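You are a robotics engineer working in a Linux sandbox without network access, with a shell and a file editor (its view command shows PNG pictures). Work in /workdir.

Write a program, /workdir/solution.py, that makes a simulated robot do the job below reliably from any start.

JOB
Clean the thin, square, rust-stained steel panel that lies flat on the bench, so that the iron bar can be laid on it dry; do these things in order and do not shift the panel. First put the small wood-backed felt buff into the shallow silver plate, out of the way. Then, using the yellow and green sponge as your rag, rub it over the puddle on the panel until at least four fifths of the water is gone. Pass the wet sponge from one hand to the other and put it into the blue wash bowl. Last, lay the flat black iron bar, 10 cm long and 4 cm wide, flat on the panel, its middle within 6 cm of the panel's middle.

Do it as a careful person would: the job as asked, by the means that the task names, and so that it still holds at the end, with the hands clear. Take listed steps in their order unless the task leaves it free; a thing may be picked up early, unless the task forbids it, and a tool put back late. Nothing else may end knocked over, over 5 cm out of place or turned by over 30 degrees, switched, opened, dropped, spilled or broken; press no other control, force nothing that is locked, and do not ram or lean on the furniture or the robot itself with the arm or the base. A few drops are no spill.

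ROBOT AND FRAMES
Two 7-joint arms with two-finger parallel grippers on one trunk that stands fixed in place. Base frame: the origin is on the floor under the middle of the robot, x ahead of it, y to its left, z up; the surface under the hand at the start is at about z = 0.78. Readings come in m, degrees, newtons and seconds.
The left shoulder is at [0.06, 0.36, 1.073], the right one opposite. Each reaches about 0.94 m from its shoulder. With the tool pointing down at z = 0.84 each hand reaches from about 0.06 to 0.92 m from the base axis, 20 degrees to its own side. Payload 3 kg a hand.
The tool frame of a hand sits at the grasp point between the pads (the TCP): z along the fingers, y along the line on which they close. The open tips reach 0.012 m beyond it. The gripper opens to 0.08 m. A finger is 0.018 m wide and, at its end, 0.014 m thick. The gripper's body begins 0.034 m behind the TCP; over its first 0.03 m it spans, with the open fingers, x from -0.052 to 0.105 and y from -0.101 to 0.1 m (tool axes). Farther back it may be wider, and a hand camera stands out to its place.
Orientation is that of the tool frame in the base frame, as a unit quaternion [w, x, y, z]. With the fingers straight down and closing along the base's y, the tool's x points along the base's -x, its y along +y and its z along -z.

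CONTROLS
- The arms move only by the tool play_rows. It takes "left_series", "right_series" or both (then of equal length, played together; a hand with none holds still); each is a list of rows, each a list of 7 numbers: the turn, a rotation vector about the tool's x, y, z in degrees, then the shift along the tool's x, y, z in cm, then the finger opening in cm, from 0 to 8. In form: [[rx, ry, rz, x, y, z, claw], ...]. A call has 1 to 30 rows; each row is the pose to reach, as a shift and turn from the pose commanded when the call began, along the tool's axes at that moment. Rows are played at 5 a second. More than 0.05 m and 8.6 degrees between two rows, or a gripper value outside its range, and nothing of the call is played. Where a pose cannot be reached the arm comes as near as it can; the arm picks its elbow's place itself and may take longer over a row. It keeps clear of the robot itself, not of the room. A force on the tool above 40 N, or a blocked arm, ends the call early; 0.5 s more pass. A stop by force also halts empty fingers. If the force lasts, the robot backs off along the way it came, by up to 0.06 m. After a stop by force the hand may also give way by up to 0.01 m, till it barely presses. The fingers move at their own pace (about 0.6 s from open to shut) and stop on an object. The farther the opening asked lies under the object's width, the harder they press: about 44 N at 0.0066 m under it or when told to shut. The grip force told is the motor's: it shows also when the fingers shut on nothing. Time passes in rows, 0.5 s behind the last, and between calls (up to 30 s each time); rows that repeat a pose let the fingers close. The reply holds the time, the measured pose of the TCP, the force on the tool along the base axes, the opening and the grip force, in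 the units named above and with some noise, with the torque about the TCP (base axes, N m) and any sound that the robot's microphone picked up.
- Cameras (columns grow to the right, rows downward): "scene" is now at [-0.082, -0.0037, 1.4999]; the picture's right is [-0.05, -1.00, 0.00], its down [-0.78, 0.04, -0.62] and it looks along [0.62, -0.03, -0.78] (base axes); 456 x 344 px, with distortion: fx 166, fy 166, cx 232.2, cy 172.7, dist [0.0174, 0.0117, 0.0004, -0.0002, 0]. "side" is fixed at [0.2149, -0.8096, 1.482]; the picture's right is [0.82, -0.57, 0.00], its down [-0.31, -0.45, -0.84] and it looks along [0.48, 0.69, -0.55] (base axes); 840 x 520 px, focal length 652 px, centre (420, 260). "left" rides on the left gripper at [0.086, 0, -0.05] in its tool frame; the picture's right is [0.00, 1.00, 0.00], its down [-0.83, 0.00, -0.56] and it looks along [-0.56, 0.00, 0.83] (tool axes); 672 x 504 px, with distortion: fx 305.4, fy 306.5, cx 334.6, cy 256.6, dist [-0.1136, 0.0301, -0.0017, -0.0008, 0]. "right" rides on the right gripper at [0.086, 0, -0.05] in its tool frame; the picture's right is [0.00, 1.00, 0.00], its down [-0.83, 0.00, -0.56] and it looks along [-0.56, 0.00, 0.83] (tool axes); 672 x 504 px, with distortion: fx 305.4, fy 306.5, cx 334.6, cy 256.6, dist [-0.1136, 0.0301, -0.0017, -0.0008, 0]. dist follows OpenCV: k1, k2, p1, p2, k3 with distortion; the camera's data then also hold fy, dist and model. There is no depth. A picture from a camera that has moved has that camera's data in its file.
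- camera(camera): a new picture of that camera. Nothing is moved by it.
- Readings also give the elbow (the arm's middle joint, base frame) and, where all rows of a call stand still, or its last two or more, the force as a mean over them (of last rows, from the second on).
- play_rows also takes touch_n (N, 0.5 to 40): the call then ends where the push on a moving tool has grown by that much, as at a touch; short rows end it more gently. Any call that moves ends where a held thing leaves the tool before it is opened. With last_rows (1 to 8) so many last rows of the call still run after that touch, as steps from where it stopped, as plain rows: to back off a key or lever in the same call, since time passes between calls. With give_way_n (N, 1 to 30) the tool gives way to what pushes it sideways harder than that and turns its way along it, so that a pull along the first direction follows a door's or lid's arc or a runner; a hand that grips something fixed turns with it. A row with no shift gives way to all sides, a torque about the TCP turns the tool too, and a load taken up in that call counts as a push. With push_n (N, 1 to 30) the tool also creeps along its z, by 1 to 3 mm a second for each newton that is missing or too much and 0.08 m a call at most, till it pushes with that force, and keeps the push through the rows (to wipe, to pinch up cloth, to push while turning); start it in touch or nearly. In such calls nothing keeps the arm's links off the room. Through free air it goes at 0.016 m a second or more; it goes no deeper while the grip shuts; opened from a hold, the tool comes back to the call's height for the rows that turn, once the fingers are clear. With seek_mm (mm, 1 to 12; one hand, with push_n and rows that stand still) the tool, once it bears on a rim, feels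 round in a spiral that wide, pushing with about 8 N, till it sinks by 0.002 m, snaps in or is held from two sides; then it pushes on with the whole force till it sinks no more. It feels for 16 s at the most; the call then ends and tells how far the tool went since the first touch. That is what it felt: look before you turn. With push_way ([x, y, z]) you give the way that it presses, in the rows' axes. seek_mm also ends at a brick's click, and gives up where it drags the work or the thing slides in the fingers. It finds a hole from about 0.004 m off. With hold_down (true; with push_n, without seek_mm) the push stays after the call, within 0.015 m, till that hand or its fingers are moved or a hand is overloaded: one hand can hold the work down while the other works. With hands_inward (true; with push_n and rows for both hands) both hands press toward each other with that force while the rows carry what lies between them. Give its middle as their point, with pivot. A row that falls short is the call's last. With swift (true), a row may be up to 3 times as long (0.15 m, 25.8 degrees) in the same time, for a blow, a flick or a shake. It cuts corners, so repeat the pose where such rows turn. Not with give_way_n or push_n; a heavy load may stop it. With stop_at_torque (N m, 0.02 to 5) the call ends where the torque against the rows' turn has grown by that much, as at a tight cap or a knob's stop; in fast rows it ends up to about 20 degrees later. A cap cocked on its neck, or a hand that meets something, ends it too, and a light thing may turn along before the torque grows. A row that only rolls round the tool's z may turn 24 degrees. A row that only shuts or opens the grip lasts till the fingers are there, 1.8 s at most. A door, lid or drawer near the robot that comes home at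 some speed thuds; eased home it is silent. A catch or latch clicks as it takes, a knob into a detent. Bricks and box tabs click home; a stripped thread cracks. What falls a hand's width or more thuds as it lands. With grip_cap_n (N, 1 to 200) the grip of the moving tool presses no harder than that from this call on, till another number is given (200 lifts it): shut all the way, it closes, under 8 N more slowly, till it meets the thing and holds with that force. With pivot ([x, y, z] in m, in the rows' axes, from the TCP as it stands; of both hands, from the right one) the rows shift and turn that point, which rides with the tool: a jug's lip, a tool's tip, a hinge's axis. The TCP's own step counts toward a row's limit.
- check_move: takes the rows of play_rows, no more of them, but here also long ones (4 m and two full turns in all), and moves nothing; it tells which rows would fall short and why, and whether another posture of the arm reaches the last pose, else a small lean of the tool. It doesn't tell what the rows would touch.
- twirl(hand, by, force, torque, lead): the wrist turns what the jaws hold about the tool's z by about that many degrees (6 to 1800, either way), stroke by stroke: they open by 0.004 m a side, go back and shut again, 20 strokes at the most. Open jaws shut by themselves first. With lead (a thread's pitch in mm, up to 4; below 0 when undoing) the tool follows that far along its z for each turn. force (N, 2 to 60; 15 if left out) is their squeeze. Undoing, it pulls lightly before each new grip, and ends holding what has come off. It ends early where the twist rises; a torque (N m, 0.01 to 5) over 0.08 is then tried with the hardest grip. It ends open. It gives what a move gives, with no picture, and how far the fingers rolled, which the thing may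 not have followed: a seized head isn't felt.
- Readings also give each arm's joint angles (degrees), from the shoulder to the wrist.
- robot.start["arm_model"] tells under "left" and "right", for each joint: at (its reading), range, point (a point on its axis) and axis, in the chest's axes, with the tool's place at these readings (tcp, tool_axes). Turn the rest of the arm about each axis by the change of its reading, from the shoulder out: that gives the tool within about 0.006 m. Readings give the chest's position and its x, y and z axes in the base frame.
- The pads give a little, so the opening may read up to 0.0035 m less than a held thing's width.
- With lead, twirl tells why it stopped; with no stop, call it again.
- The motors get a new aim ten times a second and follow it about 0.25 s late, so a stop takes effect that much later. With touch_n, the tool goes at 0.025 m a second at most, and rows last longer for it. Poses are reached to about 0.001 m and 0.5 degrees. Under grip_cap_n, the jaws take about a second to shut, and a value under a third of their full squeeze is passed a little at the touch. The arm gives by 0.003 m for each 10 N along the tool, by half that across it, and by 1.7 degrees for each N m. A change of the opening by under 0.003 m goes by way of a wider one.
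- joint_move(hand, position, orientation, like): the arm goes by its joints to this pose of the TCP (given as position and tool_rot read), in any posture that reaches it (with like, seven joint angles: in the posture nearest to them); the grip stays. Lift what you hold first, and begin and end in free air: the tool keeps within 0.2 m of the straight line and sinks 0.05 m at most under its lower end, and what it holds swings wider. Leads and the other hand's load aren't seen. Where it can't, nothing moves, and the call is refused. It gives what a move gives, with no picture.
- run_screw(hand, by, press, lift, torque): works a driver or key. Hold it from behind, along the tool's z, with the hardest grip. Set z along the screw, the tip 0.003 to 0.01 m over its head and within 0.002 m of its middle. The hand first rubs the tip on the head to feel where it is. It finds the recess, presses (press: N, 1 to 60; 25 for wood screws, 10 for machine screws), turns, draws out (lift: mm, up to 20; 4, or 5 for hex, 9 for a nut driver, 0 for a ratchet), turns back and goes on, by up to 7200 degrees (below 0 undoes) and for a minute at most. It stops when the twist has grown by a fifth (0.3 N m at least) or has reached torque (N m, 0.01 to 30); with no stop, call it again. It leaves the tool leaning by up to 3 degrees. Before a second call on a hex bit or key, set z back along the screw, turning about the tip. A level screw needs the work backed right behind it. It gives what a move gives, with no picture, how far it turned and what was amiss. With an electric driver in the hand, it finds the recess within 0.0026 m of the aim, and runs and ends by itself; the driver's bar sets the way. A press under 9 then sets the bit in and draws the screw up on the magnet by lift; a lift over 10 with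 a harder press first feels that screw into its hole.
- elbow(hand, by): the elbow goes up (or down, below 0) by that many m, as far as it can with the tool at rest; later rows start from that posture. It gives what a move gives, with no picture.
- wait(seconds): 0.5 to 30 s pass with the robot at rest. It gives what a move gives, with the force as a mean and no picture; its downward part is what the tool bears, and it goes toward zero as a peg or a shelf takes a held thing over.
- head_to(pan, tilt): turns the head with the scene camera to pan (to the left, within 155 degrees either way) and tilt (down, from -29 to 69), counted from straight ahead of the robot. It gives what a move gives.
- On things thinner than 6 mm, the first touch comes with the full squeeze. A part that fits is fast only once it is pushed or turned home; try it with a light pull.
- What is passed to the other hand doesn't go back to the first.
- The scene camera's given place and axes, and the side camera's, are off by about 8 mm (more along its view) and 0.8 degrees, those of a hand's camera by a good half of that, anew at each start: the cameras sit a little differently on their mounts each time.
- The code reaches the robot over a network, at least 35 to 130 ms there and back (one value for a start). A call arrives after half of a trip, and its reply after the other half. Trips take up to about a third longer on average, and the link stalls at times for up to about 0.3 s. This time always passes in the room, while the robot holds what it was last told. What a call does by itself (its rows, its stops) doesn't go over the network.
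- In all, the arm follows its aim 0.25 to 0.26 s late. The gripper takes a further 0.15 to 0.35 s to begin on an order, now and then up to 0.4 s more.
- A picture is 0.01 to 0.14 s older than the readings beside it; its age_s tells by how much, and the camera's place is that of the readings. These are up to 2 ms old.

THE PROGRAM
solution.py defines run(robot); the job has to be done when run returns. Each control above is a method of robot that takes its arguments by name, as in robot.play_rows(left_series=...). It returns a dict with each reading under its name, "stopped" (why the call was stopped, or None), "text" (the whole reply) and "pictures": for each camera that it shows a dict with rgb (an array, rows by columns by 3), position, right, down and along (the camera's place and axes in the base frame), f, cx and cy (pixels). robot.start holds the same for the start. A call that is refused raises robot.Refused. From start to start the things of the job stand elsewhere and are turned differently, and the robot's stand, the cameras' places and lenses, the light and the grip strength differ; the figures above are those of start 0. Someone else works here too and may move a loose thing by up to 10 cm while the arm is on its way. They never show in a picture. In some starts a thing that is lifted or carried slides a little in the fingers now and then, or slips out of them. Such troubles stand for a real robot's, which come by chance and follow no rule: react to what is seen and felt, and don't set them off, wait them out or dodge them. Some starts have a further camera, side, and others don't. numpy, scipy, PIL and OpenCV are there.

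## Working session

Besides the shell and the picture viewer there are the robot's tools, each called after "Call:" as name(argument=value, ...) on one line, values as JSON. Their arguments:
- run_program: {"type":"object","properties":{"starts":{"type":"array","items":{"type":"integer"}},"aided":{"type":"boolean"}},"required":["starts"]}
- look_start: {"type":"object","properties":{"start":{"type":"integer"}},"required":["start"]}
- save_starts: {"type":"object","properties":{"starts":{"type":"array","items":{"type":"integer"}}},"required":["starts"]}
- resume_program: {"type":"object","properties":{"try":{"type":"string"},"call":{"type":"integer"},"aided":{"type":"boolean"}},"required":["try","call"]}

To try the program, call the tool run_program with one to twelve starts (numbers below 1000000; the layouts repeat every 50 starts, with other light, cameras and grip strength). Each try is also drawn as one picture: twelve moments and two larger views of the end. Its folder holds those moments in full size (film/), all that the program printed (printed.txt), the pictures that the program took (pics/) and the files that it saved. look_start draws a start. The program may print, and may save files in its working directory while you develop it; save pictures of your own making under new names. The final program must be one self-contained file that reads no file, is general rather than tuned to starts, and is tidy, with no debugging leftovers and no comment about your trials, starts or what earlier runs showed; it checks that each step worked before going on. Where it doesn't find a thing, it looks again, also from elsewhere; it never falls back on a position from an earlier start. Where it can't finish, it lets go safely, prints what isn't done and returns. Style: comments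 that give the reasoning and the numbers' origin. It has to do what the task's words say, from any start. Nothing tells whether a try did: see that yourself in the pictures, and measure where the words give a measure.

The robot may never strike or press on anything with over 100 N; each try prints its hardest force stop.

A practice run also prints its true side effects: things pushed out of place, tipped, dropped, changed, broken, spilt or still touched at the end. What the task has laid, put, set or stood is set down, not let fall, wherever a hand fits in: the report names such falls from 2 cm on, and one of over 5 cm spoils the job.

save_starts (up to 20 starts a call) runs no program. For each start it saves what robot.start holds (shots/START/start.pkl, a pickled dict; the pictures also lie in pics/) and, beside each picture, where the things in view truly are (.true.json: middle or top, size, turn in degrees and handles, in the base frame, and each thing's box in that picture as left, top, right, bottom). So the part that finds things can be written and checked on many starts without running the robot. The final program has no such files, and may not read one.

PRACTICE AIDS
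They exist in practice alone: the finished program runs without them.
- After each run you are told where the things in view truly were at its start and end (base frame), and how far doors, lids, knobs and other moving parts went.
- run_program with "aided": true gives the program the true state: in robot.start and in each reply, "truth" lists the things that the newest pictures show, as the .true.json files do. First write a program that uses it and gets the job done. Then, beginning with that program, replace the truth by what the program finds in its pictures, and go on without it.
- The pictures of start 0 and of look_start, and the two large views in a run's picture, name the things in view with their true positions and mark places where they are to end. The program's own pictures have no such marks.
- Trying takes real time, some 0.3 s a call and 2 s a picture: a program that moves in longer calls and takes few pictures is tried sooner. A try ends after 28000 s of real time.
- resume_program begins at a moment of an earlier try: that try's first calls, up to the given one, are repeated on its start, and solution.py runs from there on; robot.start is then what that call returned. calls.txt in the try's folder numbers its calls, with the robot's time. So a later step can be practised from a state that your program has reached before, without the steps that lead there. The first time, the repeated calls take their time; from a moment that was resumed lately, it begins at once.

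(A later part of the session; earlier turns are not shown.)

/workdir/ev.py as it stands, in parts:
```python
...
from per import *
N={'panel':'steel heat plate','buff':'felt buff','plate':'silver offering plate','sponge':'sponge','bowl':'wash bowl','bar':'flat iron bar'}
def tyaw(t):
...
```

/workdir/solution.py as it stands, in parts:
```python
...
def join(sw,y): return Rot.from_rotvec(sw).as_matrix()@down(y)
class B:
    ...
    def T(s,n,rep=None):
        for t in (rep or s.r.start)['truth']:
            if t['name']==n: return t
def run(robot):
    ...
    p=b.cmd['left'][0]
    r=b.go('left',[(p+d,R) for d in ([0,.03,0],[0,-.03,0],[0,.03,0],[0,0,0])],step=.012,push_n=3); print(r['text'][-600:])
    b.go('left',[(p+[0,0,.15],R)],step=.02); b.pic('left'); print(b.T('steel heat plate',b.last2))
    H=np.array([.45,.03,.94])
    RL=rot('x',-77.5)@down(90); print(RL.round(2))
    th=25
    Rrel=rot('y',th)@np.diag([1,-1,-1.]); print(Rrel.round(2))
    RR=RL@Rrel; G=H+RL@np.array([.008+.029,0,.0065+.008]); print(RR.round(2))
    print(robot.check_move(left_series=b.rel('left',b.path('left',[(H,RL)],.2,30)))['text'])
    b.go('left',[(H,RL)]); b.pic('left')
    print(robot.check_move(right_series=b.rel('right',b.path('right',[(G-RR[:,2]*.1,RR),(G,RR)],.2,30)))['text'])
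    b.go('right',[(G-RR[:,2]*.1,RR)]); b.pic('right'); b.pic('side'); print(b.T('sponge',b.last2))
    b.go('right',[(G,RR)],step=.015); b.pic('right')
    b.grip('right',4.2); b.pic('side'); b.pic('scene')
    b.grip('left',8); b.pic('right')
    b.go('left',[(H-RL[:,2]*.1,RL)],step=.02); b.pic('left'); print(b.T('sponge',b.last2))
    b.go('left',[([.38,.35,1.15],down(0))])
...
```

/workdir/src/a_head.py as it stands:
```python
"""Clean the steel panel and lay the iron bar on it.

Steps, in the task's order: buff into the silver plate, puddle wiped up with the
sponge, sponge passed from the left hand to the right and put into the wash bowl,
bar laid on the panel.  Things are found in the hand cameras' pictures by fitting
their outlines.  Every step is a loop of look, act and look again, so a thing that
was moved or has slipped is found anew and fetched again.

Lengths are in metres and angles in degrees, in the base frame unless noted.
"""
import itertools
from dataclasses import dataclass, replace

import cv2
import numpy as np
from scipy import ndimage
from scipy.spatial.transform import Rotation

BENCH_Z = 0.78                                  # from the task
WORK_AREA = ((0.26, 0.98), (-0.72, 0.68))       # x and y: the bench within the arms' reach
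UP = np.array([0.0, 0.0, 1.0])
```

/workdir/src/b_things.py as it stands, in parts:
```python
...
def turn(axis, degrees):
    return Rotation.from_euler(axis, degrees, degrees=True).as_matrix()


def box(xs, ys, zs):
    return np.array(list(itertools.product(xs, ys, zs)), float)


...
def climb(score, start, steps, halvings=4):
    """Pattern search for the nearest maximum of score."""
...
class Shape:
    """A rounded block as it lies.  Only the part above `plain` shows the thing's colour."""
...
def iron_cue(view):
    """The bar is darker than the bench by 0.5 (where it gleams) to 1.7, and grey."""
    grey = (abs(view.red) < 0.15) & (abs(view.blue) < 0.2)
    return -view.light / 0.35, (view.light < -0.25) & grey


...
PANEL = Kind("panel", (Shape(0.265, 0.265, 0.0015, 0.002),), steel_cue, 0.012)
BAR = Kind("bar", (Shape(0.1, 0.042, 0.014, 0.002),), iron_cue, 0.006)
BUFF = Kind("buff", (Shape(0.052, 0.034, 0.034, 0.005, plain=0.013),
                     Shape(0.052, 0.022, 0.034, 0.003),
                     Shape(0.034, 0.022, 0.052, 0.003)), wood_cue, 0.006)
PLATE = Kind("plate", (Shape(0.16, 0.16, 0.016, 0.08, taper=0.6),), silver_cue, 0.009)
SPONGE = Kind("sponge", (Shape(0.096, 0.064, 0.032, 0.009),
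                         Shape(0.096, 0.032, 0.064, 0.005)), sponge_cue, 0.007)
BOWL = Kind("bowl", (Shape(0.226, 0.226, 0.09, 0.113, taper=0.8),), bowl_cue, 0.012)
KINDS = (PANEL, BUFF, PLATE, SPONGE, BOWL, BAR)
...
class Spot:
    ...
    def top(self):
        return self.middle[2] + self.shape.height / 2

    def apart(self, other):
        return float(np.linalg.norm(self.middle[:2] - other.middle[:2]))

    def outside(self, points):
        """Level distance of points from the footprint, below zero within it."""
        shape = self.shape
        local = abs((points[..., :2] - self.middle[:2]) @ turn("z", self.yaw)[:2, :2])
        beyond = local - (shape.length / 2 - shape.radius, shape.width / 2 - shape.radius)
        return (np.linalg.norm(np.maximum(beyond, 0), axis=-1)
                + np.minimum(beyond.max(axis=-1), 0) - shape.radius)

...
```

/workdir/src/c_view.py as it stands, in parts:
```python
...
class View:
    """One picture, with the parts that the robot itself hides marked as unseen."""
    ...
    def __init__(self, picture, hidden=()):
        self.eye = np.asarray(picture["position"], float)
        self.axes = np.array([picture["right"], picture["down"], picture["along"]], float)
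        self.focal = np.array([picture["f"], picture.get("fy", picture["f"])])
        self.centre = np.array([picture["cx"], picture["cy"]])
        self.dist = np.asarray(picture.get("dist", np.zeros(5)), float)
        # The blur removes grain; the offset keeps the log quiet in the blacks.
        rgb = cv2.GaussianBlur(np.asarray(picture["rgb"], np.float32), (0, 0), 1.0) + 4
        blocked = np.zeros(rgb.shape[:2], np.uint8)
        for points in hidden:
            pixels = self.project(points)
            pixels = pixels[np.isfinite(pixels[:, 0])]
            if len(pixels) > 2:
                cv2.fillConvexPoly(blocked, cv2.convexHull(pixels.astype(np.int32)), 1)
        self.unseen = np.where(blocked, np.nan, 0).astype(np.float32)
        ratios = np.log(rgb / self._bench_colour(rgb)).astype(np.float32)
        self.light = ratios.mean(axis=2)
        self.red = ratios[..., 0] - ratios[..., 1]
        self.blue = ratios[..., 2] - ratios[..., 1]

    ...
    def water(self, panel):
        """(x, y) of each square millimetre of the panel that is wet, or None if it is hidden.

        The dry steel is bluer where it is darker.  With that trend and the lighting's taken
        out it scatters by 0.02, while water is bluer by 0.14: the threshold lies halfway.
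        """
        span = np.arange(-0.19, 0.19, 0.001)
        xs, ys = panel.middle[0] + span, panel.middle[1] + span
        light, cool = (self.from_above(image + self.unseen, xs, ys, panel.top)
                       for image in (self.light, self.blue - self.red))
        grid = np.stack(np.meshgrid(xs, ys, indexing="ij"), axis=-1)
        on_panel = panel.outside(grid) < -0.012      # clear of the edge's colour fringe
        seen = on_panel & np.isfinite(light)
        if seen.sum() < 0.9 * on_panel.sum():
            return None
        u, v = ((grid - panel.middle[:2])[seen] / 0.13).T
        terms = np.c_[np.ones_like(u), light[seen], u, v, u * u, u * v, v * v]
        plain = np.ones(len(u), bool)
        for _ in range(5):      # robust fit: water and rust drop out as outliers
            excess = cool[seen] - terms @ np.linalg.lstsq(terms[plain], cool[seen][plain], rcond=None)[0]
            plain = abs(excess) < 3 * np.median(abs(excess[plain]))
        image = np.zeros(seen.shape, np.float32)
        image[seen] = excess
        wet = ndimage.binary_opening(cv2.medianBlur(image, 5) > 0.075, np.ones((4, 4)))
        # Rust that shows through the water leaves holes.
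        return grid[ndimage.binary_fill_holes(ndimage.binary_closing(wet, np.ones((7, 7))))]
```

```bash
cd /workdir; python3 - <<'E'
import re
s=open('src/b_things.py').read()
s=s.replace('''    return -view.light / 0.35, (view.light < -0.25) & grey
''','''    # The cap keeps dark patches on other dark things from counting.
    return np.minimum(-view.light, 0.85) / 0.35, (view.light < -0.25) & grey
''')
open('src/b_things.py','w').write(s)
s=open('src/c_view.py').read()
s=s.replace('''        """(x, y) of each square millimetre of the panel that is wet, or None if it is hidden.
''','''        """The puddles, largest first, each as the (x, y) of its square millimetres; None if hidden.
''')
s=s.replace('''        return grid[ndimage.binary_fill_holes(ndimage.binary_closing(wet, np.ones((7, 7))))]
''','''        labels, count = ndimage.label(ndimage.binary_fill_holes(ndimage.binary_closing(wet, np.ones((7, 7)))))
        return sorted((grid[labels == n + 1] for n in range(count)), key=len, reverse=True)
''')
open('src/c_view.py','w').write(s)
E
cat > src/d_arms.py <<'E'


# ---------------------------------------------------------------- the arms

class Trouble(Exception):
    """An attempt went wrong; a fresh look and another attempt may mend it."""


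class OutOfReach(Trouble):
    """No pose of this hand does what is wanted."""


HANDS = ("left", "right")
SIDE = {"left": 1.0, "right": -1.0}
OTHER = {"left": "right", "right": "left"}

# The gripper's measures, from the task (tool frame).
OPEN = 0.08
TIP = 0.012             # the tips reach this far beyond the TCP
PALM = 0.034            # the body begins this far behind it
BODY = box(np.linspace(-0.052, 0.052, 6), np.linspace(-0.101, 0.101, 11), (-PALM, -0.065, -0.1))
HAND_CAMERA = box((0.07, 0.088, 0.105), (-0.018, 0.0, 0.018), (-PALM, -0.065))
WRIST = box((-0.07, 0.07), (-0.07, 0.07), (-0.1, -0.3))

FREE_SPEED = 0.22       # m/s at the fastest; rows allow 0.25
LOADED_SPEED = 0.16
ROW_TIME = 0.2
ROW_TURN = 7.5          # rows allow 8.6 degrees
MOST_ROWS = 28          # of the 30 in a call, two are kept for coming to rest


def fingers(opening, margin=0.0):
    """Corner points of the two fingers, pad and root each, in the tool frame."""
    inner = opening / 2 - margin
    xs = (-0.01 - margin, 0.01 + margin)
    return [part for side in (1, -1) for part in (
        box(xs, (side * inner, side * (opening / 2 + 0.015 + margin)), (-0.012, TIP + margin)),
        box(xs, (side * inner, side * (opening / 2 + 0.028 + margin)), (-0.045, -0.012)))]


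def pointing_down(yaw, lean=0.0):
    """At yaw 0 the camera is on the robot's side; a lean points the fingers away from the camera."""
    return turn("z", yaw) @ np.diag([-1.0, 1.0, -1.0]) @ turn("y", -lean)


def swing_and_yaw(hand, rotation):
    """The tool's swing away from straight down and its yaw, unwrapped to suit the last joint."""
    axis = np.cross(-UP, rotation[:, 2])
    swing = axis / max(np.linalg.norm(axis), 1e-9) * np.arccos(np.clip(-rotation[2, 2], -1, 1))
    level = Rotation.from_rotvec(-swing).as_matrix() @ rotation @ pointing_down(0)
    lowest = -180 - 55 * SIDE[hand]     # the joint's range is centred about 55 degrees outward
    return swing, (np.degrees(np.arctan2(level[1, 0], level[0, 0])) - lowest) % 360 + lowest


@dataclass(frozen=True)
class Pose:
    position: np.ndarray
    rotation: np.ndarray

    def place(self, points):
        return points @ self.rotation.T + self.position

    def shifted(self, by):
        return Pose(self.position + by, self.rotation)

    def at_height(self, z):
        return self.shifted((z - self.position[2]) * UP)

    def gap_to(self, other):
        """(distance, angle) between two poses."""
        angle = Rotation.from_matrix(self.rotation.T @ other.rotation).magnitude()
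        return np.linalg.norm(self.position - other.position), np.degrees(angle)


def between(hand, start, end, shares):
    """Poses on the straight way.  Swing and yaw are blended apart, so the wrist never winds up."""
    (swing0, yaw0), (swing1, yaw1) = (swing_and_yaw(hand, p.rotation) for p in (start, end))
    return [Pose(start.position + s * (end.position - start.position),
                 Rotation.from_rotvec(swing0 + s * (swing1 - swing0)).as_matrix()
                 @ pointing_down(yaw0 + s * (yaw1 - yaw0))) for s in shares]


def strain(hand, pose):
    """How hard a pose is for the arm: near 0 if easy, infinite if out of reach.

    From the arm's model: the wrist lies 0.207 behind the TCP and 0.088 off the tool's axis,
    upper arm and forearm span 0.719 at most, and the last joint turns from -209 to 119.
    """
    to_shoulder = (0.06, 0.36 * SIDE[hand], 1.073) - (pose.position - 0.207 * pose.rotation[:, 2])
    axial = to_shoulder @ pose.rotation[:, 2]
    span = np.hypot(axial, np.linalg.norm(to_shoulder - axial * pose.rotation[:, 2]) - 0.088)
    bearing = np.degrees(np.arctan2(-to_shoulder[1], -to_shoulder[0]))
    last_joint = SIDE[hand] * (swing_and_yaw(hand, pose.rotation)[1] - bearing)
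    if span > 0.71 or not -190 < last_joint < 105:
        return np.inf
    return 15 * max(span - 0.68, 0.25 - span, 0) + 0.3 * ((last_joint + 10) / 110) ** 2


@dataclass(frozen=True)
class Hold:
    """A thing in the fingers: a block in the tool frame, tilted about the closing axis."""
    kind: Kind
    size: np.ndarray
    middle: np.ndarray
    tilt: float

    def corners(self, margin=0.0):
        return box(*np.outer(self.size / 2 + margin, (-1, 1))) @ turn("y", self.tilt).T + self.middle

    def pose_for(self, middle, yaw):
        """The hand's pose that has the thing level, with its middle at that point."""
        rotation = pointing_down(yaw, self.tilt)
        return Pose(middle - rotation @ self.middle, rotation)


class Arms:
    """Moves in the base frame; each one checks that it arrived and that the load is still held."""

    def __init__(self, robot):
        self.robot = robot
        self.reading = robot.start
        self.asked = {hand: OPEN for hand in HANDS}
        self.holds = {hand: None for hand in HANDS}

    def pose(self, hand):
        w, *xyz = self.reading[hand + "_tool_rot"]
        return Pose(np.array(self.reading[hand + "_position"], float),
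                    Rotation.from_quat([*xyz, w]).as_matrix())

    def opening(self, hand):
        return self.reading[hand + "_grip_width"]

    def grips(self, hand, hold):
        """Rigid things keep the fingers apart.  The sponge, held at a set opening, pushes back by 5 N."""
        if hold.kind is SPONGE:
            return self.reading[hand + "_grip_force"] > 1.5
        return self.opening(hand) > 0.6 * hold.size[1]

    def _rows(self, hand, poses):
        now = self.pose(hand)
        return {hand + "_series": [
            [*Rotation.from_matrix(now.rotation.T @ pose.rotation).as_rotvec(degrees=True).tolist(),
             *(100 * now.rotation.T @ (pose.position - now.position)).tolist(),
             100 * self.asked[hand]] for pose in poses]}

    def _play(self, hand, poses, **options):
        """One call.  Returns whether it was ended by a force on the tool."""
        try:
            self.reading = self.robot.play_rows(**self._rows(hand, poses), **options)
        except self.robot.Refused as refusal:
            raise Trouble(f"a move was refused: {refusal}") from refusal
        for holder, hold in self.holds.items():
            if hold and not self.grips(holder, hold):
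                self.holds[holder] = None
                raise Trouble(f"the {hold.kind.name} is no longer in the {holder} hand")
        why = self.reading["stopped"] or ""
        return "force" in why or "block" in why

    def can_reach(self, hand, poses):
        """Ask the robot itself, which also knows its elbows and its own body."""
        way = []
        for start, end in zip([self.pose(hand), *poses], poses):
            way += between(hand, start, end, (1 / 3, 2 / 3, 1))
        try:
            return "fall short" not in self.robot.check_move(**self._rows(hand, way))["text"]
        except self.robot.Refused:
            return False

    def move(self, hand, target):
        """Straight through free air, easing in and out."""
        speed = LOADED_SPEED if self.holds[hand] else FREE_SPEED
        for _ in range(4):
            start = self.pose(hand)
            distance, angle = start.gap_to(target)
            if distance < 0.001 and angle < 0.5:
                return
            probes = between(hand, start, target, np.linspace(0, 1, 9))
            angle = 8 * max(a.gap_to(b)[1] for a, b in zip(probes, probes[1:]))
            # The eased way is 1.5 times faster in its middle than on average.
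            rows = int(1.5 * max(distance / (speed * ROW_TIME), angle / ROW_TURN)) + 2
            calls = -(-rows // MOST_ROWS)
            time = np.linspace(0, 1, -(-rows // calls) + 1)[1:]
            way = between(hand, start, target, time * time * (3 - 2 * time) / calls)
            if self._play(hand, way + way[-1:]):
                raise Trouble(f"the {hand} hand met something on its way")
            distance, angle = self.pose(hand).gap_to(target)
            if distance < 0.006 and angle < 2:
                return
        raise Trouble(f"the {hand} hand fell short of a pose")

    def feel(self, hand, target, force, gently=0.015):
        """Go straight toward target until the tool meets that force.  Returns whether it did.

        A stop takes effect 0.25 s late, so the last stretch (gently) goes at only 1 cm/s.
        """
        start = self.pose(hand)
        total = max(start.gap_to(target)[0], 1e-6)
        left = np.r_[np.arange(total, gently, -0.005)[1:], np.arange(min(gently, total), 0, -0.002), 0.0]
        way = between(hand, start, target, 1 - left / total)
        for first in range(0, len(way), MOST_ROWS):
            if self._play(hand, way[first:first + MOST_ROWS], touch_n=force):
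                return True
        return False

    def slide(self, hand, shifts, force):
        """Pass through level shifts from the present pose at 6 cm/s, pressing down with that force."""
        origin, way = self.pose(hand), []
        for start, end in zip([np.zeros(3), *shifts], shifts):
            count = int(np.linalg.norm(end - start) / (0.06 * ROW_TIME)) + 1
            way += list(np.linspace(start, end, count + 1)[1:])
        for first in range(0, len(way), MOST_ROWS):
            level = origin.at_height(self.pose(hand).position[2])
            if self._play(hand, [level.shifted(s) for s in way[first:first + MOST_ROWS]], push_n=force):
                raise Trouble(f"the {hand} hand caught on something while rubbing")

    def take(self, hand, hold):
        """Shut on a thing.  The sponge is only pinched to two thirds, so as not to wring it out."""
        self.asked[hand] = 0.65 * hold.size[1] if hold.kind is SPONGE else 0.0
        self._play(hand, [self.pose(hand)] * 3)
        if not self.grips(hand, hold):
            raise Trouble(f"the {hand} hand missed the {hold.kind.name}")
        self.holds[hand] = hold

    def release(self, hand, opening=OPEN):
        self.holds[hand] = None
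        if self.asked[hand] != opening:
            self.asked[hand] = opening
            self._play(hand, [self.pose(hand)] * 2)

    def view(self, hand, see_held=False):
        """A picture from that hand.  The margins of what is hidden cover the camera's 5 mm error."""
        own, other = self.pose(hand), self.pose(OTHER[hand])
        hidden = [own.place(part) for part in fingers(self.opening(hand), 0.004)]
        if see_held:
            hidden += [other.place(part) for part in fingers(self.opening(OTHER[hand]), 0.001)]
        else:
            hidden += [other.place(part) for part in (BODY, HAND_CAMERA, WRIST)]
            hidden += [self.pose(holder).place(hold.corners(0.006))
                       for holder, hold in self.holds.items() if hold]
        return View(self.robot.camera(camera=hand)["pictures"][hand], hidden)
E
cat > src/e_job.py <<'E'


# ---------------------------------------------------------------- the job

SAFE_Z = BENCH_Z + 0.15     # an empty hand passes over the bowl, the tallest of the things, at 0.09
LIFT = 0.05                 # loads travel this low, so that one that slips does not fall far
ATTEMPTS = 6

# (x, outward y, z, yaw) to look from.  The first is the hand's place of rest: out of the other
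# hand's way, and the two cameras together see the whole work area.
LOOKOUTS = ((0.38, 0.30, 1.20, 0), (0.46, 0.16, 1.08, 0), (0.50, 0.42, 1.08, 0), (0.62, 0.22, 1.15, 20))

# The hands meet above the bench's front, nearly face to face, with their cameras on top.
MEETING = np.array([0.46, 0.05, BENCH_Z + 0.16])
SLANT = 25      # by this much they miss facing each other; the sponge then hangs at that slant


def lookout(hand, number):
    x, y, z, yaw = LOOKOUTS[number]
    return Pose(np.array([x, y * SIDE[hand], z]), pointing_down(-yaw * SIDE[hand]))


@dataclass(frozen=True)
class Grasp:
    """A way to take a thing from above, relative to the thing."""
    yaw: float      # 0 or 180: the fingers shut across its width; 90 or 270: along its length
    lean: float
    offset: float   # how far its middle lies toward the camera from the TCP

    def plan(self, spot):
        """The hand's pose at the grasp, and how the thing will then lie in it."""
        shape = spot.shape
        rotation = pointing_down(spot.yaw + self.yaw, self.lean)
        # The pads take the top 2 cm of a thing, but the tips stay 2.5 mm above its foot.
        tips = TIP * np.cos(np.radians(self.lean)) + 0.009 * abs(np.sin(np.radians(self.lean)))
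        z = max(spot.top - 0.01, spot.top - shape.height + tips + 0.0025)
        pose = Pose(spot.middle - self.offset * pointing_down(spot.yaw + self.yaw)[:, 0], rotation).at_height(z)
        sides = (shape.width, shape.length) if self.yaw % 180 else (shape.length, shape.width)
        return pose, Hold(spot.kind, np.array([*sides, shape.height]),
                          rotation.T @ (spot.middle - pose.position), self.lean)


class Job:
    def __init__(self, robot):
        self.arms = Arms(robot)
        self.known = {}         # Kind -> Spot where it was last seen
        self.first_water = 0    # square millimetres of water before any rubbing
        self.rubbed = False
        self.passed = False     # whether the right hand has had the sponge from the left

    # ---- looking

    def survey(self, *needed):
        """Look over the bench with both hands, from further places until all needed things are seen."""
        for hand in HANDS:
            self.rest(hand)
        views = [self.arms.view(hand) for hand in HANDS]
        fresh = set()
        for kind in KINDS:
            spots = [(spot.score - 0.4 * np.linalg.norm(spot.middle - view.eye), spot)
                     for view in views if (spot := self.find(view, kind))]
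            if spots:       # of two good sightings the nearer is the more exact
                self.known[kind] = max(spots, key=lambda pair: pair[0])[1]
                fresh.add(kind)
        for kind in set(needed) - fresh:
            self.search(kind, HANDS)

    def find(self, view, kind):
        return view.find(kind)

    def glance(self, hand, kind):
        """Look from where the hand is.  The bowl is kept up to date too, as the tall obstacle."""
        view = self.arms.view(hand)
        spot = self.find(view, kind)
        if spot:
            self.known[kind] = spot
        if kind is not BOWL and (bowl := view.find(BOWL)):
            self.known[BOWL] = bowl
        return spot

    def search(self, kind, hands):
        for number, hand in itertools.product(range(len(LOOKOUTS)), hands):
            if self.arms.holds[hand]:
                continue
            self.travel(hand, lookout(hand, number))
            spot = self.glance(hand, kind)
            self.rest(hand)
            if spot:
                return spot
        raise Trouble(f"the {kind.name} is nowhere to be seen")

    def look_for(self, hand, kind):
        """Look from here, then from higher up, then with the other hand."""
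        if spot := self.glance(hand, kind):
            return spot
        here = self.arms.pose(hand)
        higher = here.at_height(max(here.position[2] + 0.08, SAFE_Z + 0.06))
        if strain(hand, higher) < np.inf:
            self.arms.move(hand, higher)
        if spot := self.glance(hand, kind) or self.glance(OTHER[hand], kind):
            return spot
        raise Trouble(f"the {kind.name} is not where it was")

    # ---- planning

    def clearance(self, hand, pose, hold=None, ignore=()):
        """Room between the hand with its load and the things that stand up from the bench."""
        parts = [BODY, HAND_CAMERA, *fingers(hold.size[1] if hold else OPEN)]
        points = pose.place(np.vstack(parts + ([hold.corners()] if hold else [])))
        skipped = {PANEL, *ignore, *(held.kind for held in (hold, *self.arms.holds.values()) if held)}
        return min((spot.clearance(points) for kind, spot in self.known.items() if kind not in skipped),
                   default=1.0)

    def cost(self, hand, pose, hold=None, ignore=()):
        """How unwelcome a pose is; infinite if it is out of reach or collides."""
        body = pose.place(np.vstack([BODY, HAND_CAMERA]))
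        room = self.clearance(hand, pose, hold, ignore)
        # The boxes of the hand's model are about a centimetre too large at their corners.
        if room < -0.01 or body[:, 2].min() < BENCH_Z + 0.008:
            return np.inf
        # Clutter stands at the back of the bench: there the hand turns its thin side to it.
        return strain(hand, pose) + 60 * max(0.025 - room, 0) + 8 * max(body[:, 0].max() - 0.8, 0)

    def choose(self, hand, options):
        """Of (cost, pose, answer) triples, the answer of the cheapest that the arm can come down to."""
        for cost, pose, answer in sorted(options, key=lambda option: option[0])[:12]:
            if cost < np.inf and self.arms.can_reach(hand, [pose.at_height(SAFE_Z), pose]):
                return answer
        raise OutOfReach(f"the {hand} hand cannot get there")

    def placings(self, hand, hold, place, ignore):
        """(cost, pose, yaw) for each way round to stand a held thing on the point place."""
        now = swing_and_yaw(hand, self.arms.pose(hand).rotation)[1]
        options = []
        for yaw in range(0, 360, 15):
            pose = hold.pose_for(place + hold.size[2] / 2 * UP, yaw)
            turning = abs(swing_and_yaw(hand, pose.rotation)[1] - now) / 180
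            options.append((self.cost(hand, pose, hold, ignore) + 0.2 * turning, pose, yaw))
        return options

    def choose_grasp(self, hand, spot, place, ignore):
        """The best grasp that also lets this hand stand the thing on the point place (if given)."""
        # The sponge is held a little off its middle, to leave an end free for the other hand.
        offsets = {SPONGE: (0.008,), BAR: (0.0, 0.012, -0.012)}.get(spot.kind, (0.0,))
        yaws = (0, 180, 90, 270) if spot.shape.length < OPEN - 0.02 else (0, 180)
        options, onward = [], {}
        for yaw, lean, offset in itertools.product(yaws, (0, 10, 18, -10, -20), offsets):
            grasp = Grasp(yaw, lean, offset)
            pose, hold = grasp.plan(spot)
            cost = (self.cost(hand, pose, ignore=(spot.kind,)) + abs(lean) / 40
                    + 0.25 * bool(yaw % 180) + 30 * abs(offset))
            if place is not None and cost < np.inf:
                if lean not in onward:
                    onward[lean] = min(option[0] for option in self.placings(hand, hold, place, ignore))
                cost += onward[lean]
            options.append((cost, pose, grasp))
        return self.choose(hand, options)

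    def free_place(self, hands, near):
        """A point on the bare front of the bench, near the given (x, y), that those hands reach."""
        held = {hold.kind for hold in self.arms.holds.values() if hold}

        def worth(place):
            if any(strain(hand, Pose(place + 0.02 * UP, pointing_down(0))) > 0.3 for hand in hands):
                return -np.inf
            # A thing needs 0.07 round its middle, and the hand's body 0.05 more next to the bowl.
            room = min((spot.outside(place) - 0.05 * (kind is BOWL)
                        for kind, spot in self.known.items() if kind not in held), default=1.0)
            return 5 * min(room, 0.07) - np.linalg.norm(place[:2] - near)

        return max(box(np.arange(0.43, 0.66, 0.02), np.arange(-0.42, 0.43, 0.02), [BENCH_Z]), key=worth)

    # ---- moving

    def travel(self, hand, target):
        """Up, across above all the things, and down; small corrections go directly."""
        here = self.arms.pose(hand)
        if np.linalg.norm((here.position - target.position)[:2]) > 0.025 or here.gap_to(target)[1] > 12:
            for pose in (here, target):
                if pose.position[2] < SAFE_Z - 0.01:
                    self.arms.move(hand, pose.at_height(SAFE_Z))
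        self.arms.move(hand, target)

    def rest(self, hand):
        """Take an empty hand to its place of rest."""
        if not self.arms.holds[hand]:
            self.arms.release(hand)
            if self.arms.pose(hand).gap_to(lookout(hand, 0))[0] > 0.01:
                self.travel(hand, lookout(hand, 0))

    def carry(self, hand, target):
        """Carry a load low over the bench, round the things in the way or else over them."""
        here, hold = self.arms.pose(hand), self.arms.holds[hand]
        halfway = between(hand, here, target, [0.5])[0]
        across = np.cross(UP, target.position - here.position)
        across /= max(np.linalg.norm(across), 1e-6)
        needed = min(0.015, *(self.clearance(hand, pose, hold) - 0.002 for pose in (here, target)))
        for side in (0, 0.05, -0.05, 0.1, -0.1):
            stops = [halfway.shifted(side * across), target] if side else [target]
            way = [pose for start, end in zip([here, *stops], stops)
                   for pose in between(hand, start, end, np.linspace(0, 1, 12))]
            if all(self.clearance(hand, pose, hold) >= needed for pose in way) and (
                    not side or stops[0].position[0] > 0.4 and strain(hand, stops[0]) < 1):
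                for stop in stops:
                    self.arms.move(hand, stop)
                return
        self.travel(hand, target)

    def pick(self, hand, kind, place=None, ignore=()):
        """Take a thing and lift it.  It may be moved meanwhile, so it is seen last from just above."""
        spot, near = self.known[kind], False
        grasp = self.choose_grasp(hand, spot, place, ignore)
        for _ in range(8):
            pose, hold = grasp.plan(spot)
            self.travel(hand, pose.at_height(spot.top + TIP + 0.025 if near else SAFE_Z))
            seen = self.look_for(hand, kind)
            twist = (seen.yaw - spot.yaw + 90) % 180 - 90
            steady = seen.apart(spot) < 0.025 and abs(twist) < 12 and seen.shape == spot.shape
            spot = replace(seen, yaw=spot.yaw + twist)
            if steady and near:
                break
            if not steady:
                grasp = self.choose_grasp(hand, spot, place, ignore)
            near = steady
        else:
            raise Trouble(f"the {kind.name} is seen at another place each time")
        pose, hold = grasp.plan(spot)
        self.arms.move(hand, pose.at_height(spot.top + TIP + 0.012))
        if self.arms.feel(hand, pose, 3, gently=0.008):
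            if self.arms.pose(hand).position[2] > pose.position[2] + 0.004:
                raise Trouble(f"a finger came down on something beside or on the {kind.name}")
            self.arms.move(hand, self.arms.pose(hand).shifted(0.002 * UP))      # off the bench again
        self.arms.take(hand, hold)
        self.arms.move(hand, pose.shifted(LIFT * UP))

    def bring(self, hand, place, ignore=(), height=LIFT):
        """Carry the load to above the point place.  Returns the pose that would stand it there."""
        hold = self.arms.holds[hand]
        pose = self.choose(hand, [(cost, pose, pose) for cost, pose, _ in self.placings(hand, hold, place, ignore)])
        self.carry(hand, pose.shifted(height * UP))
        return pose

    def bring_to(self, hand, kind, rise, height):
        """Carry the load to above a thing's middle, following the thing if it was moved meanwhile."""
        for _ in range(4):
            aim = self.known[kind]
            pose = self.bring(hand, np.r_[aim.middle[:2], BENCH_Z + rise], (kind,), height)
            seen = self.look_for(hand, kind)
            if seen.apart(aim) < 0.025:
                return pose.shifted(np.r_[(seen.middle - aim.middle)[:2], 0])
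        raise Trouble(f"the {kind.name} is seen at another place each time")

    def set_down(self, hand, pose, force=3):
        """Lower the load until it bears, let go and rise.  It may sit higher or lower in the fingers by now."""
        hold = self.arms.holds[hand]
        self.arms.move(hand, pose.shifted(0.035 * UP))
        if not self.arms.feel(hand, pose.shifted(-0.012 * UP), force, gently=0.022):
            raise Trouble(f"nothing bears the {hold.kind.name} where it was to stand")
        # The fingers open only by a little at first, which keeps them off the plate's rim.
        self.arms.release(hand, min(hold.size[1] + 0.025, OPEN))
        self.arms.move(hand, self.arms.pose(hand).at_height(SAFE_Z))
        self.arms.release(hand)

    def set_aside(self, hand):
        """Stand a load on the bare bench."""
        place = self.free_place([hand], self.arms.pose(hand).position[:2])
        self.set_down(hand, self.bring(hand, place))

    def fetch(self, hand, kind, place, ignore=()):
        """Pick a thing for the point place.  If it lies too far off, the other hand brings it nearer."""
        try:
            self.pick(hand, kind, place, ignore)
        except OutOfReach:
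            if self.arms.holds[hand] or (kind is SPONGE and self.passed):
                raise
            self.rest(hand)
            helper = OTHER[hand]
            between_hands = self.free_place(HANDS, self.known[kind].middle[:2])
            self.pick(helper, kind, between_hands)
            self.set_down(helper, self.bring(helper, between_hands))
            self.survey(kind)
            self.pick(hand, kind, place, ignore)

    def lies_in(self, kind, holder, within):
        return self.known[kind].apart(self.known[holder]) < within

    # ---- the steps; each returns whether it has seen its aim reached

    def stow_buff(self):
        if not self.arms.holds["left"]:
            self.survey(BUFF, PLATE)
            # The plate's flat floor is 0.09 across and 3 mm above the bench.
            if self.lies_in(BUFF, PLATE, 0.035):
                return True
            self.fetch("left", BUFF, np.r_[self.known[PLATE].middle[:2], BENCH_Z + 0.003], (PLATE,))
        self.set_down("left", self.bring_to("left", PLATE, 0.003, height=0.085))
        self.look_for("left", PLATE)
        self.look_for("left", BUFF)
        return self.lies_in(BUFF, PLATE, 0.035)

    def inspect_panel(self):
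        """The puddles on the panel, seen from close by with the right hand's camera."""
        if self.arms.holds["left"]:
            self.bring("left", self.free_place(["left"], (0.48, self.known[PANEL].middle[1] + 0.32)))
        for shift in ((-0.07, -0.08, 0.26), (-0.1, -0.12, 0.34), (-0.03, -0.02, 0.36)):
            self.travel("right", Pose(self.known[PANEL].middle + shift, pointing_down(0)))
            view = self.arms.view("right")
            if panel := view.find(PANEL):
                self.known[PANEL] = panel
                if (puddles := view.water(panel)) is not None:
                    self.rest("right")
                    return puddles
        raise Trouble("the panel cannot be seen whole")

    def rub(self, wet):
        """Set the sponge on a puddle's middle and rub to and fro over all of it."""
        middle = np.r_[wet.mean(axis=0), self.known[PANEL].top]
        hold = self.arms.holds["left"]
        # The hand needs room and reach at the strokes' ends too.
        ends = box((-0.025, 0.025), (-0.025, 0.025), [0])
        pose = self.choose("left", [
            (cost + max(self.cost("left", pose.shifted(end), hold) for end in ends), pose, pose)
            for cost, pose, _ in self.placings("left", hold, middle, ())])
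        # Strokes go the way the fingers shut, where they back the sponge and it cannot tip.
        stroke = pose.rotation[:, 1]
        lane = np.cross(UP, stroke)
        along, across = ((wet - middle[:2]) @ axis[:2] for axis in (stroke, lane))
        strokes = (min(along.min(), -0.02), max(along.max(), 0.02))
        # Lanes lie a third of the sponge's length apart at most, and it overhangs the outer ones.
        low, high = min(across.min() + 0.02, -0.008), max(across.max() - 0.02, 0.008)
        shifts = [offset * lane + end * stroke
                  for offset in np.linspace(low, high, int((high - low) / 0.03) + 2)
                  for end in (*strokes, *strokes)]
        self.carry("left", pose.shifted(0.03 * UP))
        if not self.arms.feel("left", pose.shifted(-0.01 * UP), 2, gently=0.018):
            raise Trouble("the sponge did not meet the panel")
        # 3 N drags the 0.8 kg panel with less than the bench's friction holds.
        self.arms.slide("left", shifts, 3)
        self.rubbed = True
        self.arms.move("left", self.arms.pose("left").shifted(LIFT * UP))

    def dry_panel(self):
        if not self.arms.holds["left"]:
            self.survey(SPONGE, PANEL)
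            self.fetch("left", SPONGE, self.known[PANEL].middle)
        for _ in range(4):
            puddles = self.inspect_panel()
            area = sum(map(len, puddles))
            if not self.rubbed:
                self.first_water = max(self.first_water, area)
            print(f"water on the panel: {area / 100:.1f} of {self.first_water / 100:.1f} cm2")
            # The task allows a fifth to stay; area is not quite volume, so a tenth is asked here.
            if self.rubbed and area <= 0.1 * self.first_water:
                return True
            # Where no water shows, the panel's middle is rubbed widely all the same.
            self.rub(puddles[0] if puddles else
                     self.known[PANEL].middle[:2] + box((-0.05, 0.05), (-0.05, 0.05), [0])[:, :2])
        return False

    def sponge_in_hand(self):
        """How the sponge now lies in the left hand, from both cameras: it may have slid or tipped."""
        hold, pose = self.arms.holds["left"], self.arms.pose("left")
        views = [self.arms.view(hand, see_held=True) for hand in HANDS]
        maps = [view.maps(SPONGE.cue) for view in views]
        vertices = Shape(*hold.size, radius=0.008).vertices()

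        def moved(p):
            return replace(hold, middle=hold.middle + (p[0], 0, p[1]), tilt=hold.tilt + p[2])

        def score(p):
            points = pose.place(vertices @ turn("y", moved(p).tilt).T + moved(p).middle)
            merit = np.mean([view.merit(m, points, SPONGE.gap) for view, m in zip(views, maps)])
            return merit - 0.02 * np.sum(np.square(p / (0.02, 0.012, 25)))      # small slides are likelier

        guesses = box(np.linspace(-0.024, 0.024, 7), (-0.008, 0, 0.008, 0.016), (-30, -15, 0, 15, 30))
        return moved(climb(score, max(guesses, key=score), (0.004, 0.004, 7)))

    def pass_sponge(self):
        """The right hand takes the sponge's free end from the far side, across the same two faces.

        The gripper is wider than the bowl.  Held by one end and slanting down, the sponge
        reaches the water while the gripper's body is still above the rim.
        """
        if not self.arms.holds["left"]:
            self.survey(SPONGE)
            self.fetch("left", SPONGE, None)
        self.rest("right")
        giver = Pose(MEETING, turn("x", SLANT / 2 - 90) @ pointing_down(90))
        facing = giver.rotation @ turn("y", SLANT) @ np.diag([1.0, -1.0, -1.0])
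        self.arms.move("left", self.arms.pose("left").at_height(MEETING[2]))
        self.arms.move("left", giver)

        def taker(hold):
            # 18 mm in from the end, 9 mm in from the far face, and clear of the left's 18 mm wide pads.
            point = hold.middle + turn("y", hold.tilt) @ (hold.size[0] / 2 - 0.018, 0, hold.size[2] / 2 - 0.009)
            point[0] = max(point[0], 0.029)
            return Pose(self.arms.pose("left").place(point), facing)

        self.arms.move("right", taker(self.arms.holds["left"]).shifted(-0.1 * facing[:, 2]))
        hold = self.sponge_in_hand()
        pose = taker(hold)
        self.arms.move("right", pose.shifted(-0.035 * facing[:, 2]))
        if self.arms.feel("right", pose, 4, gently=0.0):
            raise Trouble("the right hand bumped into the sponge")
        giver = self.arms.pose("left")
        length = facing.T @ giver.rotation @ turn("y", hold.tilt)[:, 0]
        self.arms.take("right", replace(hold, middle=facing.T @ (giver.place(hold.middle) - pose.position),
                                        tilt=np.degrees(np.arctan2(-length[2], length[0]))))
        self.arms.release("left")
        self.passed = True
        self.arms.move("left", giver.shifted(-0.1 * giver.rotation[:, 2]))
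        self.rest("left")
        return True

    def bowl_sponge(self):
        if not self.arms.holds["right"]:
            self.survey(SPONGE, BOWL)
            if self.lies_in(SPONGE, BOWL, 0.08):
                return True
            self.fetch("right", SPONGE, None)
        hold = self.arms.holds["right"]

        def over(bowl, yaw):
            # The hand is upright and as low as it can be, its body 5 mm above the rim.
            rotation = pointing_down(yaw)
            return Pose(bowl.middle - rotation @ hold.middle, rotation).at_height(bowl.top - PALM + 0.005)

        for _ in range(4):
            aim = self.known[BOWL]
            yaw = self.choose("right", [(self.cost("right", over(aim, yaw), hold, (BOWL,)), over(aim, yaw), yaw)
                                        for yaw in range(0, 360, 15)])
            self.travel("right", over(aim, yaw).at_height(aim.top + 0.13))
            bowl = self.look_for("right", BOWL)
            if bowl.apart(aim) < 0.025:
                break
        else:
            raise Trouble("the bowl is seen at another place each time")
        pose = over(bowl, yaw)
        self.arms.move("right", pose.at_height(bowl.top + 0.06))
        if self.arms.feel("right", pose, 3, gently=0.01) and self.arms.pose("right").position[2] > bowl.top:
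            raise Trouble("the sponge met something above the bowl")
        self.arms.release("right")
        self.arms.move("right", pose.at_height(bowl.top + 0.13))
        self.look_for("right", BOWL)
        self.look_for("right", SPONGE)
        return self.lies_in(SPONGE, BOWL, 0.08)

    def lay_bar(self):
        if not self.arms.holds["right"]:
            self.survey(BAR, PANEL)
            if self.lies_in(BAR, PANEL, 0.04):
                return True
            self.fetch("right", BAR, self.known[PANEL].middle)
        pose = self.bring("right", self.known[PANEL].middle)
        # 8 N is enough to turn a bar that has tipped in the fingers flat again before they open.
        self.set_down("right", pose, force=8)
        self.arms.view("right")
        self.rest("right")
        self.arms.view("right")
        self.arms.view("left")
        return True

    def recover(self):
        """After a trouble: empty hands open, back out along their fingers and go to rest."""
        for hand in HANDS:
            if not self.arms.holds[hand]:
                self.arms.release(hand)
                here = self.arms.pose(hand)
                if here.rotation[2, 2] > -0.7:      # it lies on its side, facing the other hand
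                    self.arms.move(hand, here.shifted(-0.1 * here.rotation[:, 2]))
        for hand in HANDS:
            self.rest(hand)

    def attempt(self, step):
        for _ in range(ATTEMPTS):
            try:
                if step():
                    return True
            except Trouble as trouble:
                print(f"trouble: {trouble}")
                try:
                    self.recover()
                except Trouble as further:
                    print(f"trouble: {further}")
        return False


def run(robot):
    job = Job(robot)
    steps = [("put the buff into the plate", job.stow_buff),
             ("wipe up the puddle", job.dry_panel),
             ("pass the sponge to the other hand", job.pass_sponge),
             ("put the sponge into the bowl", job.bowl_sponge),
             ("lay the bar on the panel", job.lay_bar)]
    while steps and job.attempt(steps[0][1]):
        print("done:", steps.pop(0)[0])
    for hand in HANDS:
        try:
            if job.arms.holds[hand]:
                job.set_aside(hand)
            job.rest(hand)
        except Trouble as trouble:
            print(f"trouble: {trouble}")
    for name, _ in steps:
        print("NOT DONE:", name)
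E
cat > src/z_debug.py <<'E'


# ---- development harness
import pickle as _pk, time as _time
_N={'panel':'steel heat plate','buff':'felt buff','plate':'silver offering plate','sponge':'sponge','bowl':'wash bowl','bar':'flat iron bar'}
_LOG=[]; _REC=[]; _S={'truth':{}}
def _truth(r):
    for t in r.get('truth',[]) or []: _S['truth'][t['name']]=t
class _Spy:
    def __init__(s,r): s.r=r; s.start=r.start; s.Refused=r.Refused; _truth(r.start); _S['t']=0
    def play_rows(s,**k):
        r=s.r.play_rows(**k); _truth(r); h='left' if 'left_series' in k else 'right'; _S['t']=r['time']
        _LOG.append(f"{r['time']} {h} n{len(k[h+'_series'])} {[(a,b) for a,b in k.items() if 'series' not in a]} {r[h+'_position']} F{r[h+'_force']} w{r[h+'_grip_width']} g{r[h+'_grip_force']} j{[round(a) for a in r[h+'_joint angles']]} {r['stopped'] or ''} {[(a,b) for a,b in r.items() if not a.startswith(('left','right','chest','head','stopped')) and a not in('text','time','truth','pictures')] or ''}")
        return r
    def check_move(s,**k):
        r=s.r.check_move(**k); _LOG.append('   check '+r['text'][:200]); return r
    def camera(s,camera):
        r=s.r.camera(camera=camera); _truth(r); _S['cam']=camera; return r
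_vi=View.__init__
def _init(self,picture,hidden=()):
    _vi(self,picture,hidden); self.n=len(_REC)
    _REC.append(dict(pos=np.array(picture['position']),hidden=hidden,truth=dict(_S['truth']),cam=_S['cam'],t=_S['t'],asked=[]))
View.__init__=_init
_vf=View.find
def _find(self,kind,*a,**k):
    sp=_vf(self,kind,*a,**k); t=_S['truth'].get(_N.get(kind.name)); _REC[self.n]['asked'].append(kind.name)
    if sp: _LOG.append(f"   see#{self.n} {_REC[self.n]['cam']} {kind.name} {sp.middle.round(3)} yaw {sp.yaw:.0f} sc {sp.score:.2f} sh{kind.shapes.index(sp.shape)} d {np.linalg.norm(sp.middle-self.eye):.2f}"+(f" ERR {((sp.middle[:2]-t['centre'][:2])*1000).round()}" if t else ''))
    else: _LOG.append(f"   see#{self.n} {_REC[self.n]['cam']} {kind.name} none")
    return sp
View.find=_find
_sh=Job.sponge_in_hand
def _sih(self):
    h0=self.arms.holds['left']; h=_sh(self); p=self.arms.pose('left'); t=_S['truth'].get('sponge')
    _LOG.append(f"   inhand nominal {(h0.middle*1000).round()} {h0.tilt} fit {(h.middle*1000).round()} {h.tilt:.0f}"+(f" true {(p.rotation.T@(np.array(t['centre'])-p.position)*1000).round()}" if t else '')); return h
Job.sponge_in_hand=_sih
_print=print
def print(*a):
    _LOG.append('>>> '+' '.join(map(str,a))); _print(_S['t'],*a)
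_run=run
def run(robot):
    try: _run(_Spy(robot))
    finally:
        open('log.txt','w').write('\n'.join(_LOG)+'\n'); _pk.dump(_REC,open('rec.pkl','wb'))
E
cat > mk.sh <<'E'
cd /workdir
cat src/a_head.py src/b_things.py src/c_view.py src/d_arms.py src/e_job.py > clean.py
cp clean.py per.py
if [ "$1" = final ]; then cp clean.py solution.py; else cat clean.py src/z_debug.py > solution.py; fi
python3 -c "import solution"
E
sh mk.sh; python3 ev.py
```

```text
1 right plate BAD [-15. -14.] 0 0.82 [0.6  0.26 0.79] 0 True
2 right buff BAD [16.  8.] -3 0.87 [ 0.72 -0.11  0.8 ] 0 True
4 right bar BAD [305. 100.] -47 0.61 [ 0.71 -0.16  0.79] 0 False
5 left panel MISSED [133. 111.]
7 right plate BAD [-18.  -9.] 0 0.75 [0.63 0.31 0.79] 0 False
7 right bowl BAD [-14.   9.] 0 1.0 [ 0.6  -0.32  0.82] 0 True
8 left sponge BAD [ 11. -11.] -1 0.61 [0.5  0.27 0.81] 1 False
11 left buff BAD [  0. -19.] -3 0.98 [ 0.7  -0.09  0.8 ] 0 True
15 left plate BAD [-15. -11.] 0 0.97 [0.74 0.46 0.79] 0 True
17 left sponge BAD [  7. -14.] -2 0.55 [0.51 0.2  0.81] 1 False
panel 39 mean [-1.74 -1.14  0.02  0.9 ] sd [5.43 4.98 0.47 0.07] minscore 0.73 t 0.17
buff 38 mean [ 0.69 -1.03 -1.07  0.96] sd [4.86 4.88 1.46 0.03] minscore 0.85 t 0.3
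plate 25 mean [-3.71 -1.44  0.    0.97] sd [4.47 4.66 0.   0.06] minscore 0.83 t 0.12
sponge 16 mean [-0.97 -0.48  0.11  0.91] sd [4.91 3.62 1.27 0.1 ] minscore 0.74 t 0.37
bowl 19 mean [-1.21  1.97  0.    0.97] sd [4.53 4.82 0.   0.04] minscore 0.88 t 0.04
bar 15 mean [-0.27 -1.33  0.31  0.92] sd [5.63 4.53 0.66 0.09] minscore 0.75 t 0.33
```

Call:
run_program(starts=[0], aided=true)

```text
start 0: the program ran to its end; ended at 191 s after 95 calls; force stops 0; side effects: none; picture: runs/004_start0/film.png
truly, at the start (base frame, m): felt buff middle [0.7, -0.07, 0.798], turned -90.0 degrees; silver offering plate middle [0.737, 0.405, 0.788], turned -19.0 degrees; sponge middle [0.541, 0.413, 0.796]; wash bowl middle [0.7, -0.4, 0.825], turned -179.0 degrees; flat iron bar middle [0.363, -0.044, 0.787], turned -177.0 degrees; steel heat plate middle [0.62, 0.0, 0.781], turned -90.0 degrees
truly, at the end (base frame, m): felt buff middle [0.734, 0.406, 0.802], turned 1.0 degrees; silver offering plate middle [0.737, 0.405, 0.788], turned -19.0 degrees; sponge middle [0.694, -0.398, 0.811]; wash bowl middle [0.7, -0.4, 0.825], turned -179.0 degrees; flat iron bar middle [0.622, 0.005, 0.788], turned 150.0 degrees; steel heat plate middle [0.62, 0.0, 0.781], turned -90.0 degrees
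truly, parts that move: middle left upper drawer slides from 0 (shut) to 340 (open) mm: 0 at the start, 0 to 0 on the way, 0 at the end; middle left lower drawer slides from 0 (shut) to 340 (open) mm: 0 at the start, 0 to 0 on the way, 0 at the end; far left upper drawer slides from 0 (shut) to 340 (open) mm: 0 at the start, 0 to 0 on the way, 0 at the end; far left lower drawer slides from 0 (shut) to 340 (open) mm: 0 at the start, 0 to 0 on the way, 0 at the end; scale tare button slides from 0 (shut) to 2 (open) mm: -0 at the start, -0 to -0 on the way, -0 at the end
40.1 done: put the buff into the plate
71.7 water on the panel: 22.1 of 22.1 cm2
102.3 water on the panel: 0.0 of 22.1 cm2
102.3 done: wipe up the puddle
133.7 done: pass the sponge to the other hand
150.2 done: put the sponge into the bowl
190.9 done: lay the bar on the panel
```

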